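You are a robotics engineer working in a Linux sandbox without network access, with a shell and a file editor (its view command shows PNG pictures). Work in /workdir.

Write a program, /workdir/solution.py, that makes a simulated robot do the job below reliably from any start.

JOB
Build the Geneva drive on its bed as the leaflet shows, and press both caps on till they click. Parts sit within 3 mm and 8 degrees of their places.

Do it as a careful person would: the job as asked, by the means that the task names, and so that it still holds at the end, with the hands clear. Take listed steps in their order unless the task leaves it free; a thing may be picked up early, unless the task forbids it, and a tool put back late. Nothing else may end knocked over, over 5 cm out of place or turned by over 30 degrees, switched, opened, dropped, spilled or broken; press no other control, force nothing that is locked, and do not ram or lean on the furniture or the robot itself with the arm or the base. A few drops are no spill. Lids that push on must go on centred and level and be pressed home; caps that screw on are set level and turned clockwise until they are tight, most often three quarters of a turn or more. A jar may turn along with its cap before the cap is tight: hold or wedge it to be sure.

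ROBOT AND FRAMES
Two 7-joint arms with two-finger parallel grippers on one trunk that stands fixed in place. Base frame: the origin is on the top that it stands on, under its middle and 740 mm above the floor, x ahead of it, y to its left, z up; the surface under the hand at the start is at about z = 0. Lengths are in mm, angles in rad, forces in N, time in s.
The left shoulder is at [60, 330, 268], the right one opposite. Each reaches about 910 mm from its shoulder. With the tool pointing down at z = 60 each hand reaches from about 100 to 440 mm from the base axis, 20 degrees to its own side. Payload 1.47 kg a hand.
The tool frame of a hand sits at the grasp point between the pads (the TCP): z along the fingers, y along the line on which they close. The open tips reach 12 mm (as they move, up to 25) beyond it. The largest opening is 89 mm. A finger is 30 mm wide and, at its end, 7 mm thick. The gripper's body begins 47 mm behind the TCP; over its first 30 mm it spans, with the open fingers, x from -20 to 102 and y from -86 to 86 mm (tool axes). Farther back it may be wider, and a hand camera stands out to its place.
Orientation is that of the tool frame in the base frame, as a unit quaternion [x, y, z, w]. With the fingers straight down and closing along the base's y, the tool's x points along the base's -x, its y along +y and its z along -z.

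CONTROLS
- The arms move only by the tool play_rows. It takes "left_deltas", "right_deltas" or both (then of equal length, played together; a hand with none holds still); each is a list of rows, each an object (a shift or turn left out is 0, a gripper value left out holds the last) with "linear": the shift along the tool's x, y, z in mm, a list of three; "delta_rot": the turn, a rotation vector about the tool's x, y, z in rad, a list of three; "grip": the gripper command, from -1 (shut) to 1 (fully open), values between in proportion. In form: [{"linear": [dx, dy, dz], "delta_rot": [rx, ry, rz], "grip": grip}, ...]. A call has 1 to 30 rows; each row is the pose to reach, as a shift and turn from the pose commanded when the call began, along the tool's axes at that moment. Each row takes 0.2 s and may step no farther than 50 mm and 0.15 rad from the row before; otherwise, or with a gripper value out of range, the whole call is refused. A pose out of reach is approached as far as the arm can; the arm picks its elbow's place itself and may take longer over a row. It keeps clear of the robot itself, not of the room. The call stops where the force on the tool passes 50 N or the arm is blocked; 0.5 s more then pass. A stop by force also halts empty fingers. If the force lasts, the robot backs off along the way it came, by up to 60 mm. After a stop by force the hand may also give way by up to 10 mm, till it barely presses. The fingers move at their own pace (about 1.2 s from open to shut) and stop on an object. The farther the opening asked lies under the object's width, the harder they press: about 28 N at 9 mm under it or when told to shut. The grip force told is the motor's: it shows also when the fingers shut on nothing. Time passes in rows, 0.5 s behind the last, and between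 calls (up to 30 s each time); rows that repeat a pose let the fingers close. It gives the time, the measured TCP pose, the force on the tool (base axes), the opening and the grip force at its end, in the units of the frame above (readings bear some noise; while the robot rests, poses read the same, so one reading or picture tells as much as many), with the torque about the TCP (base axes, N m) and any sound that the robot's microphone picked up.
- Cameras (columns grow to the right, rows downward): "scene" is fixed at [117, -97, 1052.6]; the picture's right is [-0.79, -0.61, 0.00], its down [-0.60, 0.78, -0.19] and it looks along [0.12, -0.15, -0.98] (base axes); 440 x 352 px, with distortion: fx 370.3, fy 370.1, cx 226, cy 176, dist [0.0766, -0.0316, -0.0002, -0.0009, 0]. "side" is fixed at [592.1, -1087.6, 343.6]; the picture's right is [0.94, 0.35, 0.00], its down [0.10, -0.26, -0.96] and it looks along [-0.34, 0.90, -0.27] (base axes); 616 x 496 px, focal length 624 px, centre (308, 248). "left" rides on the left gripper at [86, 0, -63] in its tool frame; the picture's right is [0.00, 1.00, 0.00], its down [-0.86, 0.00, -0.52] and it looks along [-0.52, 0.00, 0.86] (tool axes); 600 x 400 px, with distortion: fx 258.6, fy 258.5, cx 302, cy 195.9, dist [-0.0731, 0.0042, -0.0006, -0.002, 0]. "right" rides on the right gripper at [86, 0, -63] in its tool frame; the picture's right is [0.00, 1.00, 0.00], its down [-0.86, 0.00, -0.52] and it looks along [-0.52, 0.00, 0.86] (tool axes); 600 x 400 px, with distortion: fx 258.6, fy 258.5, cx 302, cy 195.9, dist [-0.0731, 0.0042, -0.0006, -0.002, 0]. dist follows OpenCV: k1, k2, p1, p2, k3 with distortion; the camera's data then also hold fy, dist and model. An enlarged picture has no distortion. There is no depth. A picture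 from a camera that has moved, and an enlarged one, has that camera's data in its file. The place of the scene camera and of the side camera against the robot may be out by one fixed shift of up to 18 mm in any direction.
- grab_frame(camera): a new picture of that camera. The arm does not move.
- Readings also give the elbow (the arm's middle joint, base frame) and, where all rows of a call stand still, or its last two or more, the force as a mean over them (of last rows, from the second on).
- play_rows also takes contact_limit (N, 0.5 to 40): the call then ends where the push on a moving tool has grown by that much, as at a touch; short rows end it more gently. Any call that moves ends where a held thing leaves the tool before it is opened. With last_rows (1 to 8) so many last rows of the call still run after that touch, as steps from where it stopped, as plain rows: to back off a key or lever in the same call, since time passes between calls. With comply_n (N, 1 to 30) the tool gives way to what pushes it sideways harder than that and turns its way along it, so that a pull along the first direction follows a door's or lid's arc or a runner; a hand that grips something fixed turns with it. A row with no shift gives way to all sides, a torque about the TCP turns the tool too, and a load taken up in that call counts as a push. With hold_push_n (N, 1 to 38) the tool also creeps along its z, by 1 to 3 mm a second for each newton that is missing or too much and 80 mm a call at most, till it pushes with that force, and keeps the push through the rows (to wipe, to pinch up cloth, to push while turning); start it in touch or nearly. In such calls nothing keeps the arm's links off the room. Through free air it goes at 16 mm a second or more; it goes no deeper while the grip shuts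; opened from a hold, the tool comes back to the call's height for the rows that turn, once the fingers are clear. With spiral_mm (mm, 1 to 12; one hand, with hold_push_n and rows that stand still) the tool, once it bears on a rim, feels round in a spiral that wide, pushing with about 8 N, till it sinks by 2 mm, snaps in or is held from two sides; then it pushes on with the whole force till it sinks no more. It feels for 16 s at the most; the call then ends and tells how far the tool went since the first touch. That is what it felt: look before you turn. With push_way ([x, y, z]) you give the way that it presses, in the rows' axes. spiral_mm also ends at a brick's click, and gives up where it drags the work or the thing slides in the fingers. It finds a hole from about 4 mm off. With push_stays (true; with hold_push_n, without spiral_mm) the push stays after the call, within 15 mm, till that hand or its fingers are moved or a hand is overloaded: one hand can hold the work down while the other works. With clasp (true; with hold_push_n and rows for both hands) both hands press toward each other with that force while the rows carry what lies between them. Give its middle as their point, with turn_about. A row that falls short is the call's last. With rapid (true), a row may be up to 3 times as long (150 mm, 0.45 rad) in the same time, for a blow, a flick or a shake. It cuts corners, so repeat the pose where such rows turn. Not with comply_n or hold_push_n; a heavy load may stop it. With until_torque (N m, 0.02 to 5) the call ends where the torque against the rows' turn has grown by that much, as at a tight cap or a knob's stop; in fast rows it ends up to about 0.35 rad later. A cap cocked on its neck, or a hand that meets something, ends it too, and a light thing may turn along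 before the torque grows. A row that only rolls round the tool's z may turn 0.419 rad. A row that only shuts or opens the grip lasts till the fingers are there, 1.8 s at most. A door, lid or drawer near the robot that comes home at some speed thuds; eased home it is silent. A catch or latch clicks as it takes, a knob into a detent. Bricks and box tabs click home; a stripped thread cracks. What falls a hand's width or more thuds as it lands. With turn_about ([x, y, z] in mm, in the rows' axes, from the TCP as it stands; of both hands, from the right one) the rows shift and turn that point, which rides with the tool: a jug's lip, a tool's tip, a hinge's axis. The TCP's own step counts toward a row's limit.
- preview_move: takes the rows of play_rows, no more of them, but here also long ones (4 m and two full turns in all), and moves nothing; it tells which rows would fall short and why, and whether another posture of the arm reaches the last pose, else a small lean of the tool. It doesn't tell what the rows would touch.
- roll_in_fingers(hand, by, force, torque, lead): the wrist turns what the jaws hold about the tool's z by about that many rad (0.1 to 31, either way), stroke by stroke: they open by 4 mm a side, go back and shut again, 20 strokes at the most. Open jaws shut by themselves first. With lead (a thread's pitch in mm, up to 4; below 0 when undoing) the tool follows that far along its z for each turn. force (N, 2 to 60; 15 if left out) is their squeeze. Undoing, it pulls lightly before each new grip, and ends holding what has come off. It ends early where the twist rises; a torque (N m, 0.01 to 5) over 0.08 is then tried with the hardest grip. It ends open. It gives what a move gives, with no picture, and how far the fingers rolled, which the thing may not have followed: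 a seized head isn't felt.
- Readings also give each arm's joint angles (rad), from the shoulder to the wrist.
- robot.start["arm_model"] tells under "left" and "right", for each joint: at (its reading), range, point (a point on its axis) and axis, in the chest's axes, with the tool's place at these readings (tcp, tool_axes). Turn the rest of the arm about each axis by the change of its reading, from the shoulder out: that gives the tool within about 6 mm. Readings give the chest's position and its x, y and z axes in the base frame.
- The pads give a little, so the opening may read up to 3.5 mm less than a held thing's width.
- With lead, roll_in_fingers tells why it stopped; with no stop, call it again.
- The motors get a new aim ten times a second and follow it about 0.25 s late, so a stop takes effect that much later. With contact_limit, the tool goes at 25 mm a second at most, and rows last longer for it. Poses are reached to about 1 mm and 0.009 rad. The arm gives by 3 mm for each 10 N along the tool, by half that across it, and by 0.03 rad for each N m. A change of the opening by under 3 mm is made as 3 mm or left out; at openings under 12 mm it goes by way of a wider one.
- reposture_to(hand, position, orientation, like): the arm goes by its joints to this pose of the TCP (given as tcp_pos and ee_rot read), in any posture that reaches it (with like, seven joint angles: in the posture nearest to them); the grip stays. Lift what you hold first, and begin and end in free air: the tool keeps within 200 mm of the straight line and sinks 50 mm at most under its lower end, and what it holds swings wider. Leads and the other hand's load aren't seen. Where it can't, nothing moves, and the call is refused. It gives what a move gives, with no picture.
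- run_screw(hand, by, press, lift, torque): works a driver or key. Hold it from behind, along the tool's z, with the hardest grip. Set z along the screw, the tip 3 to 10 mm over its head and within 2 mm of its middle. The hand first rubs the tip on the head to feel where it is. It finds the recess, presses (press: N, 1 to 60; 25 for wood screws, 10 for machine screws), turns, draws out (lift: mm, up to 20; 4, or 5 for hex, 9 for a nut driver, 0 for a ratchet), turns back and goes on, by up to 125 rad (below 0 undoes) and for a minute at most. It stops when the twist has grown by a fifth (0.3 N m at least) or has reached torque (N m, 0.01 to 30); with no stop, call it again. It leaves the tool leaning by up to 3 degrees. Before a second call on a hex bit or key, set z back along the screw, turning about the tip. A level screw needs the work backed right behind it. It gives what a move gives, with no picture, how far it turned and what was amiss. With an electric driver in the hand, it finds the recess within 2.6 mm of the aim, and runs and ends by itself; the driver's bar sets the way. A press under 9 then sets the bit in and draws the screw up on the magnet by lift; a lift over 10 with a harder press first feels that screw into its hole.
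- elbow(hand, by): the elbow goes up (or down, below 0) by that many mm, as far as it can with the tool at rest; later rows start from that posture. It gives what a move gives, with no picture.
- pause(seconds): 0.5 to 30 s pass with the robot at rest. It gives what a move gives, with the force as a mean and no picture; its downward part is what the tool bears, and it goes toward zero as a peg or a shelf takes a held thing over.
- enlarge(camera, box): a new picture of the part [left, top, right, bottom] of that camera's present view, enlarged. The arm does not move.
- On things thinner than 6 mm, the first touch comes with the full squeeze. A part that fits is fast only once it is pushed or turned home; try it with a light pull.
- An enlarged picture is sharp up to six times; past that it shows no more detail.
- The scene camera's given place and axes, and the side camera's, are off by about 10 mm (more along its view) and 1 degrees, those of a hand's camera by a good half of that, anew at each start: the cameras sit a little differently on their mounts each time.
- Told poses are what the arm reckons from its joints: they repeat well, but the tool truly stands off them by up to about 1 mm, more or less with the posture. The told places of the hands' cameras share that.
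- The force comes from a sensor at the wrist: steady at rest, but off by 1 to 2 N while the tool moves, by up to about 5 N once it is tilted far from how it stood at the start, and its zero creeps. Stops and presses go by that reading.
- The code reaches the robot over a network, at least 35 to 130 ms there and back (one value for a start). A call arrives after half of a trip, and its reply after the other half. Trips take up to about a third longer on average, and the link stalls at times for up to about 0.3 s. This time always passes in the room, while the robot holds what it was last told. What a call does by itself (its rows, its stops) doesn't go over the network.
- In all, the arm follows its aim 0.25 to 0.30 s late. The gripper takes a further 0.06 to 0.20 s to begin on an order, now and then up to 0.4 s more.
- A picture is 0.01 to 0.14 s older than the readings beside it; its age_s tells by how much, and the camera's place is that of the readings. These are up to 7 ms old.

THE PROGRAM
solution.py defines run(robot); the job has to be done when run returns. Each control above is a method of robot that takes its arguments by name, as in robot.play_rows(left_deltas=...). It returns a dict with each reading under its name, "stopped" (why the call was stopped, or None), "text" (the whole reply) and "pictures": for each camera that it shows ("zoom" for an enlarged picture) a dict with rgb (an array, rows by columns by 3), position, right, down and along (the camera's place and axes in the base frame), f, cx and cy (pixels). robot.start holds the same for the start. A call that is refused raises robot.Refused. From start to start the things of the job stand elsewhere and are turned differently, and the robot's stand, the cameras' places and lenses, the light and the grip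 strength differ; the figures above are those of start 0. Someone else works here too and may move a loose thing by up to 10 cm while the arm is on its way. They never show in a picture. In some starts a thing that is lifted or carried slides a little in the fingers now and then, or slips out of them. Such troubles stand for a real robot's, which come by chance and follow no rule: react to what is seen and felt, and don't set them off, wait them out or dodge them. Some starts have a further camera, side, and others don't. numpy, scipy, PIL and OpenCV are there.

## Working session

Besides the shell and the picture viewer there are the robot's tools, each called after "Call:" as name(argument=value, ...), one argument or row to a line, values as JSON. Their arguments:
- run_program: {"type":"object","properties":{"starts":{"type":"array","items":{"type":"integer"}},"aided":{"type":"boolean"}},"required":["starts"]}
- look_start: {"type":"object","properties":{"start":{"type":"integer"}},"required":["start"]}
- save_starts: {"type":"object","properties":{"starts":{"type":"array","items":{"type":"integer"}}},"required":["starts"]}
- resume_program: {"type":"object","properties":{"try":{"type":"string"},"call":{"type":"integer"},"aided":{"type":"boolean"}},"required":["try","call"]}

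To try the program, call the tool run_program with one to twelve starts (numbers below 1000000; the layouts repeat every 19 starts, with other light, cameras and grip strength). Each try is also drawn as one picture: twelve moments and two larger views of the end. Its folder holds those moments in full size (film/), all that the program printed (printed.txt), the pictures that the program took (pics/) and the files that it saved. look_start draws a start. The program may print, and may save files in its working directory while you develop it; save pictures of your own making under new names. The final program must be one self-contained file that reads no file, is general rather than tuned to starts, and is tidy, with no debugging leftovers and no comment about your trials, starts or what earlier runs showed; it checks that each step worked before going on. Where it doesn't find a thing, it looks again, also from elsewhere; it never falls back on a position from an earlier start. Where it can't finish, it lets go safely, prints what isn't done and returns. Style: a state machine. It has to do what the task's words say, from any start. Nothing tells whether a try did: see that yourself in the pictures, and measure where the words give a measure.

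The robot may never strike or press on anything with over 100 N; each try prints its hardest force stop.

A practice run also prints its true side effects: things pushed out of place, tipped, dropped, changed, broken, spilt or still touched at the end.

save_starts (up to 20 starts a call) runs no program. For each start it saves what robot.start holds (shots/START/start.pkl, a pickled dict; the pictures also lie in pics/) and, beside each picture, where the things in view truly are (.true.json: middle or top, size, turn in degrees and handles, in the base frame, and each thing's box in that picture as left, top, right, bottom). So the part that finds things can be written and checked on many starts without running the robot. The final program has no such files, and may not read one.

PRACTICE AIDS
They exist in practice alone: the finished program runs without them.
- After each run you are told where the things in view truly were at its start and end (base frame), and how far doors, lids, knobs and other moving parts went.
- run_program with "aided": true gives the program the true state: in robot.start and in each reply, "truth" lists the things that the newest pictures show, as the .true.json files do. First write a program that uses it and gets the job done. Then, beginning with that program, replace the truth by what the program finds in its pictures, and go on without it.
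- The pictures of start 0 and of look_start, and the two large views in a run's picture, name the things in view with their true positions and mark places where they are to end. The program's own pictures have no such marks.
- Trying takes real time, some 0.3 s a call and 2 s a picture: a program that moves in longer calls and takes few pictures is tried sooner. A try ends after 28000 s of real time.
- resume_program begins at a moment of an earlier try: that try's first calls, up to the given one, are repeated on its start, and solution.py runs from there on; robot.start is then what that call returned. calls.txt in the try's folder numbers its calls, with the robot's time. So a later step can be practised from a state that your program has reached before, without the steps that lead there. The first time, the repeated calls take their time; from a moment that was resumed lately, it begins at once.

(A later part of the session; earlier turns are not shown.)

```bash
cd /workdir; wc -l src/*.py; cat build.sh dbuild.sh; cat dev/wrap.py
```

```text
run 023 (aided, forced drops; starts 19,21,23,25,29,33,35,37): 0/8; collars symmetric not handled, forearm hit table at tilt 1.1
   19 src/00_head.py
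  206 src/10_shapes.py
   45 src/15_parts.py
   52 src/17_kinds.py
   62 src/20_vision.py
   84 src/22_fit.py
   39 src/24_camera.py
  109 src/26_find.py
  116 src/30_arm.py
  106 src/32_move.py
  337 src/40_bench.py
   74 src/45_pilot.py
  197 src/50_look.py
  419 src/60_build.py
 1865 total
#!/bin/sh
cd /workdir; cat src/*.py > solution.py; cp solution.py sol.py
#!/bin/sh
cd /workdir; ./build.sh; cat sol.py dev/wrap.py > solution.py; python3 -m pyflakes sol.py 2>/dev/null; python3 -c "import sol"


# ======== dev wrapper
import pickle, time, traceback
np.set_printoptions(precision=1, suppress=True, linewidth=250)
LOG = open("log.txt", "w"); SHOTS = []; CTX = dict(clock=0, call=0, truth=None, state="", B=None, n=0)
def log(*a): print(f"{CTX['clock']:6.1f} #{CTX['call']}", *a, file=LOG, flush=True)
NM = {'bed':'drive bed','star wheel':'star wheel','crank wheel':'crank wheel','dial':'index dial','handle':'crank handle','pointer':'dial pointer','tall collar':'tall collar','short collar':'short collar','cap':'post cap','roller':'pin roller'}
KNOWN = ("clock", "text", "pictures", "stopped", "truth", "chest position", "chest axes")
T0 = time.time()
def guard():
    if CTX["clock"] > 3000 or CTX["call"] > 2500 or time.process_time() > 1500: log("GUARD"); raise SystemError("dev guard")
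def rel():
    B = CTX["B"]; p = B.bench.held
    if not p or CTX["state"] not in ("insert", "release", "align"): return ""
    pose = B.arm.tool_pose(CTX["r"]) @ p.local; d = pose[:3, 3] - p.home[:3, 3]
    return f"rel {d @ pointing_down(yaw_of(B.arm.pose)) * (1, 1, -1)} {np.degrees(rotvec(pose @ inv(B.goal())))}"
class Spy:
    def __init__(s, r): s._r = r; s.start = r.start; s.Refused = r.Refused
    def __getattr__(s, name):
        f = getattr(s._r, name)
        def call(**k):
            r = f(**k); guard(); CTX["call"] += 1; CTX["r"] = r; CTX["clock"] = r.get("clock", CTX["clock"])
            if r.get("truth"): CTX["truth"] = r["truth"]
            if name == "enlarge": return r
            if name == "preview_move":
                if "fall short" in r["text"]: log("   PREV", r["text"][r["text"].find("("):][:150])
                return r
            h = k.get("hand") or ("left" if "left_deltas" in k else "right" if "right_deltas" in k else CTX["B"].arm.side)
            rows = k.get(h + "_deltas", [])
            extra = {a: b for a, b in r.items() if a not in KNOWN and not a.startswith(("left_", "right_")) and "allow a turn" not in a}
            opts = {a: b for a, b in k.items() if "deltas" not in a and a not in ("hand", "position", "orientation", "like", "push_way")}
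            g = lambda key: np.array(r.get(h + key, []))
            log("  ", name[:4], h[0], len(rows), np.array(rows[-1]["linear"]) if rows else "", opts or "", "p", g("_tcp_pos"), "F", g("_mean force") if h + "_mean force" in r else g("_ft_force"), "T", g("_ft_torque") * 100, "o", g("_opening"), f"q5 {g('_joint angles')[4]:.1f}" if abs(g("_joint angles")[4]) > 0.6 else "", (r.get("stopped") or "").replace("; the commanded pose is now the measured one", "").replace("the force on the tool changed by as much as was asked", "LIMIT"), {a: b for a, b in extra.items() if "stopped" not in a} or "", rel())
            return r
        return call
def truth_err(kind, pose):
    T = [t for t in CTX["truth"] or [] if t["name"] == NM.get(kind.name)]
    if not T: return ""
    m = apply(pose, kind.shape.middle); t = min(T, key=lambda t: norm(m - t["centre"]))
    dy = np.degrees(wrap(yaw_of(pose) - np.radians(t["yaw"]) - np.pi * (kind in (CRANK_KIND, HANDLE_KIND)), kind.period)) if kind.period else 0
    return f"err {m - t['centre']} {dy:.1f} tilt {t['tilt']}"
def keep(view, kind, pose, p, sc, others, a, k):
    CTX["n"] += 1
    im = np.ascontiguousarray(np.clip(view.rgb, 0, 255).astype(np.uint8)[:, :, ::-1]); raw = cv2.imencode(".png", im)[1]
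    for q in view.edges(kind.shape, p, 6, others)[1]: cv2.circle(im, tuple(np.round(q * 16).astype(int)), 14, (0, 255, 0), -1, cv2.LINE_AA, 4)
    cv2.putText(im, f"{CTX['n']} {CTX['state']} {kind.name} {sc:.2f}", (5, 22), 0, 0.75, (255, 255, 0), 2); cv2.imwrite(f"fit{CTX['n']:03d}.jpg", im)
    B = CTX["B"]
    pickle.dump(dict(raw=raw, cam=view.pose, f=view.f, centre=view.centre, kind=kind.name, start=pose, pose=p, args=a, kw=k, state=CTX["state"], truth=CTX["truth"], tool=B.arm.pose if B.arm else None, opening=B.arm.opening if B.arm else None,
                     others=[(next((n for n, v in globals().items() if v is s and n.isupper()), "FINGERS"), at) for s, at in others]), open(f"fit{CTX['n']:03d}.pkl", "wb"))
_match = match
def match(view, kind, pose, others, *a, **k):
    t = time.process_time(); sc, p = _match(view, kind, pose, others, *a, **k)
    log(f"  fit{CTX['n'] + 1} {kind.name} {sc:.2f} moved", apply(p, kind.shape.middle) - apply(pose, kind.shape.middle), np.degrees(rotvec(p @ inv(pose))), truth_err(kind, p), f"{time.process_time() - t:.1f}s")
    keep(view, kind, pose, p, sc, others, a, k)
    return sc, p
_find_pose = find_pose
def tr(kind): return [(q["centre"], q["tilt"]) for q in CTX["truth"] or [] if q["name"] == NM[kind.name]]
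def pack(view): return dict(raw=cv2.imencode(".jpg", np.ascontiguousarray(np.clip(view.rgb, 0, 255).astype(np.uint8)[:, :, ::-1]), [cv2.IMWRITE_JPEG_QUALITY, 98])[1], cam=view.pose, f=view.f, centre=view.centre)
def named(others): return [(next((n for n, v in globals().items() if v is s and n.isupper()), "FINGERS"), at) for s, at in others]
def find_pose(looks, kind, place, reach):
    t = time.process_time(); sc, p = _find_pose(looks, kind, place, reach)
    for view, others in looks: keep(view, kind, flat(*place - kind.shape.middle), p, sc, others, (reach,), {})
    pickle.dump(dict(last=CTX["n"], count=len(looks), place=place, reach=reach, kind=kind.name, truth=CTX["truth"]), open(f"exam{CTX['n']:03d}.pkl", "wb"))
    log(f"  POSE{CTX['n']} {kind.name} {sc:.2f}", "at", apply(p, kind.shape.middle), f"tilt {np.degrees(np.arccos(p[2, 2].clip(-1, 1))):.0f}", "true", tr(kind), f"{time.process_time() - t:.1f}s")
    return sc, p
_leads = leads
def leads(bench, view, part):
    r = _leads(bench, view, part); log(f"  LEADS{CTX['n']}", part.kind.name, "last", part.last_place[:2].round(), " ".join(f"{s:.2f}{p[:2].round()}" for s, p in r), "true", tr(part.kind))
    pickle.dump(dict(**pack(view), truth=CTX["truth"], part=bench.parts.index(part), last=part.last_place, state=snapshot(bench)), open(f"wide{CTX['n']:03d}.pkl", "wb"))
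    return r
def snapshot(bench):
    return dict(things=[(t.pose if t.known else None, t.doubt, t.fitted, t.handled, t.strayed, t.missed_at) for t in (bench.bed, bench.block, bench.leaflet, *bench.parts)], arms=[(a.pose, a.joints, a.opening) for a in bench.arms])
_plan = Planner.plan
def plan(self):
    t = time.process_time(); r = _plan(self)
    if r is None or not r.final:
        log("  PLAN", None if r is None else f"stage pick tilt {np.degrees(np.arccos(-(self.part.pose @ r.grasp)[2, 2])):.0f} end tilt {np.degrees(np.arccos(-(r.goal @ r.grasp)[2, 2])):.0f} part {np.degrees(np.arccos(r.goal[2, 2].clip(-1, 1))):.0f}", f"{time.process_time() - t:.1f}s")
        pickle.dump(dict(part=self.bench.parts.index(self.part), state=snapshot(self.bench)), open(f"plan{CTX['call']:04d}.pkl", "wb"))
    return r
Planner.plan = plan
DROPS = 1
if DROPS:
    MOST_STEPS = 900
    _carry = Builder.carry; DONE = set()
    def carry(self):
        part, arm = self.part, self.arm
        rng = np.random.default_rng([int(abs(self.bench.bed.pose[0, 3]) * 100), self.bench.parts.index(part)])
        if part in DONE or rng.random() > DROPS: return _carry(self)
        DONE.add(part)
        goal = self.tool_for(self.goal(), self.bench.cruise + 10 - part.home[2, 3])
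        way = next(self.bench.room(arm).routes(goal, arm.opening, part), [])
        share = rng.choice([0, rng.random()])
        arm.play(way[:int(len(way) * share)])
        big = part.kind in (STAR_KIND, CRANK_KIND, DIAL_KIND)
        tilt = rng.uniform(0, 0.3 if big else 0.8); a = rng.uniform(0, TAU)
        to = nudged(arm.pose, np.r_[0, 0, 10, tilt * np.cos(a), tilt * np.sin(a), 0], part.middle)
        if self.bench.room(arm).gap(to, arm.opening + 10, part) > 3 and self.bench.room(arm).reaches(to): arm.move(to)
        arm.grip(arm.opening + 14); log("  DROP", part.kind.name, f"{share:.2f} {tilt:.2f}", part.middle)
        raise Trouble("dropped for a test")
    Builder.carry = carry
_fit_mount = fit_mount
def fit_mount(*a):
    r = _fit_mount(*a); log("  mount", r[0][:3, 3], np.degrees(rotvec(r[0])), "misfit", r[2], truth_err(BED_KIND, r[1])); return r
_take_stock = take_stock
def take_stock(bench, view, wanted, doubt):
    old = {t: t.local for t in wanted}; _take_stock(bench, view, wanted, doubt); wanted = [t for t in wanted if t.local is None or t.local is not old[t]]; CTX["n"] += 1; cv2.imwrite(f"fit{CTX['n']:03d}.jpg", np.clip(view.rgb, 0, 255).astype(np.uint8)[:, :, ::-1])
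    log(f"  stock{CTX['n']}", "; ".join(t.kind.name + " " + (truth_err(t.kind, t.pose)[4:].replace(" tilt 0", "") or str(t.middle) if t.known else "MISSING " + str([(q["centre"], q["tilt"]) for q in CTX["truth"] or [] if q["name"] == NM[t.kind.name]])) for t in wanted))
def traced(name):
    f = getattr(Builder, name)
    def g(self):
        CTX["state"] = name; CTX["B"] = self
        extra = ""
        if name == "approach": extra = f"{self.plan.arm.side} pick {self.plan.arm.linkage.polar(self.part.pose @ self.plan.grasp)[[1, 3, 5]] * (1, 57.3, 57.3)} place {self.plan.arm.linkage.polar(self.plan.goal @ self.plan.grasp)[[1, 3]] * (1, 57.3)}"
        log(name.upper(), self.part.kind.name if self.part else "", extra)
        try: return f(self)
        except Exception as e: log("!!", type(e).__name__, e); raise
    setattr(Builder, name, g)
for s in State:
    traced(s.name.lower())
_run = run
def run(robot):
    CTX["truth"] = robot.start.get("truth"); _run(Spy(robot)); log("END", time.process_time())
```

```bash
cd /workdir; cat src/60_build.py
```

```text
# ------------------------------------------------------------------ the job

MOST_STEPS = 500
MOST_TROUBLES = 16      # with any one part

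State = Enum("State", "SURVEY SEARCH RELOCATE EXAMINE CALIBRATE CHOOSE APPROACH GRASP CARRY ALIGN INSERT TRUE_UP "
                      "RELEASE PRESS CHECK SET_DOWN INSPECT RECOVER FINISH")


class Builder:
    """The state machine; each state is the method of its name, and returns the next."""

    def __init__(self, robot):
        self.robot = robot
        self.arms = [Arm(robot, "right"), Arm(robot, "left")]
        self.scene, self.scene_aligned = Camera(robot, "scene"), False
        self.bench = Bench(self.arms)
        self.pilot = Pilot(self.bench)
        self.arm = self.part = self.plan = self.lookouts = None
        self.troubles = Counter()

    def run(self):
        state = State.SURVEY
        for _ in range(MOST_STEPS):
            if state is State.FINISH or self.troubles[self.part] > MOST_TROUBLES:
                break
            state = self.step(state)
        self.step(State.FINISH)
        missing = [part.kind.name for part in self.bench.parts if not part.fitted]
        print("Not fitted: " + ", ".join(missing) if missing else "The Geneva drive is built.")

    def step(self, state):
        try:
            return getattr(self, state.name.lower())()
        except (Trouble, self.robot.Refused) as trouble:
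            print(f"{state.name} ({self.part.kind.name if self.part else 'bed'}): {trouble}")
            self.troubles[self.part] += 1
            return State.RECOVER

    # ---- finding things

    def sought(self):
        """The things to look for: the bed until a camera has been trued by it, then the loose parts."""
        if not (self.bench.bed.known and any(arm.calibrated for arm in self.arms)):
            return [self.bench.bed]
        return [part for part in self.bench.parts if part.carrier is None]

    def found(self):
        """Whether enough is known to go on: everything at first, later the part that is due."""
        return self.bench.bed.known and all(thing.known for thing in ([self.part] if self.part else self.sought()))

    def scan(self, view, doubt, within=np.inf):
        """Searches a wide picture; for a strayed part it takes up the best lead that is near enough to its last place."""
        part, lost = self.part, self.part and self.part.strayed
        take_stock(self.bench, view, [thing for thing in self.sought() if not (lost and thing is part)], doubt)
        if lost and not part.known:
            below = [] if part.misses(part.last_place) else [(0, np.r_[part.last_place[:2], 10])]
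            hints = [(norm((place - part.last_place)[:2]), strength, part.misses(place), place)
                     for strength, place in leads(self.bench, view, part) + below]
            rated = [(min(away, 250) - 200 * strength + 120 * misses, place) for away, strength, misses, place in hints
                     if away < within and misses < 2]
            if rated:
                part.put(frame(min(rated, key=itemgetter(0))[1] - part.shape.middle), doubt=doubt + 10)

    def survey(self):
        """Looks over the bench with the scene camera."""
        for arm in self.arms:
            self.pilot.stow(arm)
        view, bed = self.scene.panorama(), self.bench.bed
        if not self.scene_aligned and bed.known and not bed.doubt:
            self.scene_aligned = align_scene(self.bench, self.scene, view)
        self.scan(view, 4 if self.scene_aligned else 35)
        arms = sorted(self.arms, key=lambda arm: not arm.calibrated)
        self.lookouts = product(arms, ((0.5, 600), (0, 330), (1.2, 330), (-0.7, 400), (1.9, 250)))
        return State.CHOOSE if self.found() else State.SEARCH

    def search(self):
        """Looks for what is missing from one more place, with a hand's camera."""
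        for self.arm, (bearing, distance) in self.lookouts:
            linkage = self.arm.linkage
            target = linkage.from_polar(np.r_[-bearing * np.sign(linkage.shoulder[1]), distance, np.zeros(5)])[:3, 3]
            if self.pilot.face(self.arm, target, 520):
                self.scan(self.arm.camera.panorama(2), 4 if self.arm.calibrated else 25)
                return State.CHOOSE if self.found() else State.SEARCH
        if self.part is None and self.bench.bed.known:
            return State.CHOOSE
        self.troubles[self.part] += 3
        for thing in self.sought():
            thing.missed_at = []
        raise Trouble("it is nowhere to be seen")

    def relocate(self):
        """Looks round the place where the part was last."""
        arm, part = self.arm, self.part
        if part.known:
            part.forget()
        for turn in () if part.last_place is None else (0, 1.6, -1.6):
            if self.pilot.face(arm, part.last_place * (1, 1, 0), 330, turn):
                self.scan(arm.camera.panorama(2), 2 if arm.calibrated else 25, 220)
            if part.known:
                return State.CHOOSE
        return State.SURVEY

    def examine(self):
        """Finds out how a strayed part lies, looking from several sides."""
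        arm, part, looks = self.arm, self.part, []
        place, reach = part.middle, 20 + part.doubt
        for turn in (0, 1.6, -1.6):
            if self.pilot.face(arm, place, 230, turn):
                view = arm.camera.close_up(place + (reach + part.shape.radius) * np.vstack([np.eye(3), -np.eye(3)]))
                looks.append((view, screens(self.bench, arm, part)))
        score, pose = find_pose(looks, part.kind, place, reach) if looks else (0, None)
        if score < 0.55:
            self.miss()
        part.put(pose)
        part.strayed = False
        return State.CHOOSE

    def calibrate(self):
        """Learns where the arm's camera truly sits, from several looks at the bed."""
        arm, bench, sightings = self.arm, self.bench, []
        bed, guess, reach = bench.bed, bench.bed.pose, 25 + bench.bed.doubt
        for manner in ((420, 0, 0), (230, -1.4, 0), (260, 0, 100), (260, 0, -100), (230, 1.4, 0)):
            if self.pilot.face(arm, apply(guess, BED.middle), *manner):
                view = arm.camera.close_up(surroundings(BED, guess, reach - 10))
                score, pose = match(view, BED_KIND, guess, screens(bench, arm, bed), reach, 0.06, FREE)
                if score > 0.45:
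                    sightings.append((view.pose @ inv(arm.camera.fix), inv(view.pose) @ pose))
                    guess, reach = flat(*pose[:2, 3], 0, yaw_of(pose)), 35
        while len(sightings) >= (3 if bed.doubt else 2):
            fix, place, misfits = fit_mount(sightings, bed)
            if misfits.max() < 2:
                arm.camera.fix, arm.calibrated = fix, True
                bed.put(place)
                return State.CHOOSE if self.part else State.SURVEY
            del sightings[misfits.argmax()]
        bed.missed_at.append(bed.middle)
        if bed.doubt:
            bed.forget()
        raise Trouble("the bed isn't seen well enough")

    # ---- taking a part

    def choose(self):
        """Takes up the next step of the leaflet, and plans the grasp for it."""
        bench = self.bench
        if not any(arm.calibrated for arm in self.arms):
            self.arm = bench.main_arm
            return State.CALIBRATE
        self.part = part = next((part for part in bench.parts if not part.fitted), None)
        if part is None:
            return State.INSPECT
        if not part.known:
            return State.SURVEY
        if self.arm.twisted:
            self.pilot.stow(self.arm)
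        arms = sorted(self.arms, key=lambda arm: (not arm.calibrated, arm is not self.arm))
        if part.strayed:
            self.arm = arms[0]
            return State.EXAMINE
        self.plan = Planner(bench, part, arms).plan()
        if self.plan is None:
            raise Trouble("there is no way to take it")
        self.arm = self.plan.arm
        return State.APPROACH if self.arm.calibrated else State.CALIBRATE

    def miss(self):
        self.part.missed_at.append(self.part.middle)
        self.part.forget()
        raise Trouble("it is not where it was")

    def approach(self):
        """Goes over the part and looks at it; plans anew if it isn't as was thought."""
        arm, part, bench = self.arm, self.part, self.bench
        self.pilot.go(arm, bench.way_up(part, self.plan.grasp)[-1], WIDEST)
        before, reach = part.pose, 14 + part.doubt
        view, others = arm.camera.close_up(surroundings(part.shape, before, reach + 6)), screens(bench, arm, part)
        rivals = [other for other in bench.parts if other is part
                  or {other.kind, part.kind} == {SHORT_KIND, TALL_KIND} and not (other.handled or part.handled)]
        fits = {rival: match(view, rival.kind, before, others, reach, np.pi if part.doubt else 0.12, part.slack) for rival in rivals}
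        found = max(fits, key=lambda rival: fits[rival][0])
        score, pose = fits[found]
        if score < 0.45:
            self.miss()
        if found is not part:
            part.local, part.doubt = found.local, found.doubt
            found.put(pose)
            return State.CHOOSE
        part.put(nearest_twin(part.kind, pose, before), part.carrier)
        if part.kind is POINTER_KIND and not part.handled:
            bench.block.put(shifted(pose, (0, 0, -part.kind.rest)))
        shift, turn = norm(part.middle - apply(before, part.shape.middle)), norm(rotvec(part.pose @ inv(before)))
        return State.GRASP if shift < 8 and turn < 0.12 else State.CHOOSE

    def grasp(self):
        arm, part, grip = self.arm, self.part, self.plan.grip
        way = self.bench.way_up(part, self.plan.grasp)
        arm.play(straight(arm.pose, way[-1]), self.plan.opening)
        self.pilot.descend(arm, way[-2::-1])
        if not locate(self.bench, arm, part, 6, slack=part.slack):
            self.miss()
        arm.move(frame((part.pose @ self.plan.grasp)[:3, 3], arm.pose[:3, :3]), 3)
        arm.grip(grip.width - 10)
        if not arm.holds(grip.width):
            raise Trouble(f"the jaws closed to {arm.opening:.0f} mm")
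        threaded, arm.clicked = part.threaded, False
        part.put(part.pose, arm)
        part.handled, part.missed_at = True, []
        part.local[1, 3] -= apply(part.local, (grip.x, 0, grip.low))[1]
        if threaded:
            return State.INSERT
        if not arm.play(self.bench.way_up(part, inv(part.local))[1:]) and arm.reply["stopped"]:
            raise Trouble(arm.reply["stopped"])
        return State.CARRY if self.plan.final else State.SET_DOWN

    # ---- fitting it

    def tool_for(self, pose, rise=0.0):
        """Where the tool has to be for the held part to stand that far above a pose."""
        return shifted(pose, (0, 0, rise)) @ inv(self.part.local)

    def goal(self):
        """The part's home, turned the way that is nearest to the plan."""
        return nearest_twin(self.part.kind, self.part.home, self.plan.goal)

    def sight_held(self):
        """Looks how the part lies in the fingers."""
        if not self.arm.holds(self.plan.grip.width):
            raise Trouble("it is not in the hand")
        locate(self.bench, self.arm, self.part, 5, slack=IN_HAND)

    def sight_base(self, turn):
        """Looks at the bed and at what the part goes onto; that may have turned by up to turn."""
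        arm, bench, base = self.arm, self.bench, self.part.base
        if not (locate(bench, arm, bench.bed, 8) or locate(bench, arm, bench.bed, 110, 0.8)):
            raise Trouble("the bed is not where it was")
        if base is not bench.bed:
            locate(bench, arm, base, 2, turn, ON_POST)

    def carry(self):
        if not self.pilot.travel(self.arm, self.tool_for(self.goal(), self.bench.cruise + 10 - self.part.home[2, 3])):
            self.troubles[self.part] += 1
            return State.SET_DOWN
        self.sight_held()
        self.sight_base(0.5)
        return State.ALIGN

    def align(self):
        """Brings the part down to just above its place, and looks again from there."""
        arm, part = self.arm, self.part
        high = self.tool_for(self.goal(), self.bench.cruise - part.home[2, 3])
        if self.bench.room(arm).gap(self.tool_for(self.goal()), self.plan.grip.width) < -2:
            return State.SET_DOWN
        arm.move(high, 20)
        self.pilot.descend(arm, straight(high, self.tool_for(self.goal(), part.depth + 8), 15))
        self.sight_held()
        self.sight_base(0)
        return State.INSERT

    def slide(self, to, step, limit):
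        """Lowers the held part toward a height, giving way sideways, till it meets that much resistance."""
        self.arm.lift(to - self.part.height, step=step, comply_n=1, contact_limit=limit)
        if not self.arm.holds(self.plan.grip.width):
            raise Trouble("it is not in the hand")

    def enter(self):
        """Finds the way in: straight down, then from places round about."""
        arm, part = self.arm, self.part
        ahead = pointing_down(yaw_of(arm.pose))
        for x, y in ((0, 0), (0, 0), (2, 0), (-2, 0), (0, 2), (0, -2), (4, 0), (-4, 0)):
            arm.move(shifted(self.tool_for(self.goal(), part.depth + 3), ahead @ (x, y, 0)), 3, contact_limit=5)
            self.slide(part.depth - 11, 1, 15 if part.kind is CAP_KIND else 8)
            if part.height < part.depth - 3:
                return
            arm.lift(part.depth + 6 - part.height, step=4)
            self.sight_held()
            self.sight_base(0.2)
        raise Trouble("it doesn't go on")

    def wiggle(self):
        """Turns the part to and fro under a light push."""
        arm, part, axes = self.arm, self.part, self.part.pose[:3, :3]
        for way, turn in product((1, -1), (0.02, 0.04, 0.06, 0.08)):
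            if part.height > 2:
                tool = self.tool_for(frame(part.pose[:3, 3], axes) @ flat(yaw=way * turn))
                arm.play([tool] * 3, hold_push_n=4, push_way=(-arm.pose[2, :3]).tolist())

    def insert(self):
        part = self.part
        if not part.threaded:
            self.enter()
        if part.height > 14:
            self.slide(13, 5, 12)
        if part.height > 2 or part.kind not in (CAP_KIND, ROLLER_KIND):
            self.slide(-3, 1, 5)
        if part.height > 2 and part.kind.period:
            self.wiggle()
        if part.height > 2 or part.kind is CAP_KIND:
            self.sight_held()
        if part.height > (7 if part.kind is CAP_KIND else 2):
            raise Trouble(f"it stops {part.height:.1f} mm short")
        return State.TRUE_UP if part.kind is HANDLE_KIND and abs(part.askew) > 0.05 else State.RELEASE

    def true_up(self):
        """Turns the crank back by its handle, going past the mark by the play of the hexagon."""
        part = self.part
        start, turn = part.pose, -part.askew
        yaws = np.r_[np.arange(0, abs(turn) + 0.05, 0.025), abs(turn)] * np.sign(turn)
        self.arm.play([self.tool_for(start @ flat(yaw=yaw)) for yaw in yaws], contact_limit=10)
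        part.base.local = part.base.seat @ flat(yaw=part.askew)
        return State.RELEASE

    def release(self):
        arm, part = self.arm, self.part
        pose = shifted(self.goal(), (0, 0, part.height if part.kind is CAP_KIND else 0))
        arm.grip(self.plan.opening)
        part.put(pose, part.base)
        arm.lift(self.bench.cruise - pose[2, 3], step=15)
        return State.PRESS if part.kind is CAP_KIND else State.CHECK

    def press(self):
        """Pushes on a cap with the shut fingertips, ever harder, till it clicks."""
        arm, part = self.arm, self.part
        arm.grip(0)
        axes = pointing_down(yaw_of(arm.pose))
        tool = frame(apply(part.pose, (0, 0, 15)) - axes @ (0, 0, tip_reach(0)), axes)
        arm.move(shifted(tool, (0, 0, 20)), 15)
        arm.move(shifted(tool, (0, 0, 6)), 7, contact_limit=5)
        arm.move(shifted(tool, (0, 0, -6)), 2, contact_limit=3)
        for push in (10, 20, 30, 38, 38):
            if not arm.clicked:
                arm.play([arm.pose] * 8, hold_push_n=push)
        arm.lift(35, step=15)
        if not arm.clicked:
            raise Trouble("it hasn't clicked")
        part.local, part.fitted = part.seat, True
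        return State.CHOOSE

    def verify(self):
        """Looks whether the part sits in its place."""
        part = self.part
        part.fitted = False
        if not locate(self.bench, self.arm, part, 3, 0.3 * (part.kind is HANDLE_KIND), SLIDING):
            part.forget()
            raise Trouble("it is not seen in its place")
        if not part.threaded or part.height > 4 or part.kind is HANDLE_KIND and abs(part.askew) > 0.1:
            raise Trouble(f"it sits {part.height:.1f} mm high and {np.degrees(part.askew):.0f} degrees off")
        part.local, part.fitted = part.seat @ flat(yaw=yaw_of(part.local)), True

    def check(self):
        self.arm.grip(WIDEST)
        self.sight_base(0.5)
        self.verify()
        return State.CHOOSE

    def inspect(self):
        """Looks once more at the parts that lie on top."""
        if self.pilot.face(self.arm, self.bench.bed.middle, 230) and locate(self.bench, self.arm, self.bench.bed, 8):
            for self.part in self.bench.parts[5:8]:
                self.verify()
        return State.FINISH

    # ---- when something is amiss

    def lay_down(self):
        """Lowers the held part till it touches, lets go of it and draws back."""
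        arm, part = self.arm, self.part
        arm.lift(-part.shape.lowest(part.pose) - 4, step=1.5, contact_limit=2.5)
        arm.grip(self.plan.opening)
        part.forget()
        arm.move(arm.pose @ flat(z=-35), 10)
        arm.lift(self.bench.cruise + 25 - arm.pose[2, 3], step=20)

    def set_down(self):
        """Takes the held part to a bare patch of the bench."""
        arm, part, bench, grasp = self.arm, self.part, self.bench, inv(self.part.local)
        stance = stance_for(part, self.plan.goal[:3, :3], grasp, self.plan.opening)
        end = best_goal(bench.room(arm), [place @ stance for place in bench.free_places(part)], grasp, self.plan.opening, bench.cruise)
        if end is None:
            raise Trouble("there is no place to set it down")
        self.pilot.go(arm, self.tool_for(end[1], bench.cruise))
        self.sight_held()
        self.pilot.descend(arm, straight(arm.pose, self.tool_for(end[1], 7), 15))
        self.lay_down()
        self.troubles[part] += 1
        return State.RELOCATE

    def recover(self):
        """Gets the hand clear after a step that failed, and goes back as far as need be."""
        arm, part = self.arm, self.part
        if arm is None or arm.stowed or part is None:
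            return State.SURVEY
        arm.wait(1.5)
        if self.bench.held and arm.holds(self.plan.grip.width):
            self.pilot.rise(arm)
            return State.CARRY if self.plan.final and self.troubles[part] % 3 else State.SET_DOWN
        if self.bench.held:
            part.forget()
        if self.plan and arm.opening < self.plan.opening - 3:
            arm.grip(self.plan.opening)
        self.pilot.rise(arm)
        return State.CHOOSE if part.known and part.threaded else State.RELOCATE

    def finish(self):
        """Puts down what is still in the hand, and folds both arms away."""
        if self.bench.held:
            self.step(State.SET_DOWN)
        if self.bench.held:
            self.lay_down()
        for arm in self.arms:
            if not arm.stowed:
                self.pilot.rise(arm)
                self.pilot.stow(arm)


def run(robot):
    Builder(robot).run()
```

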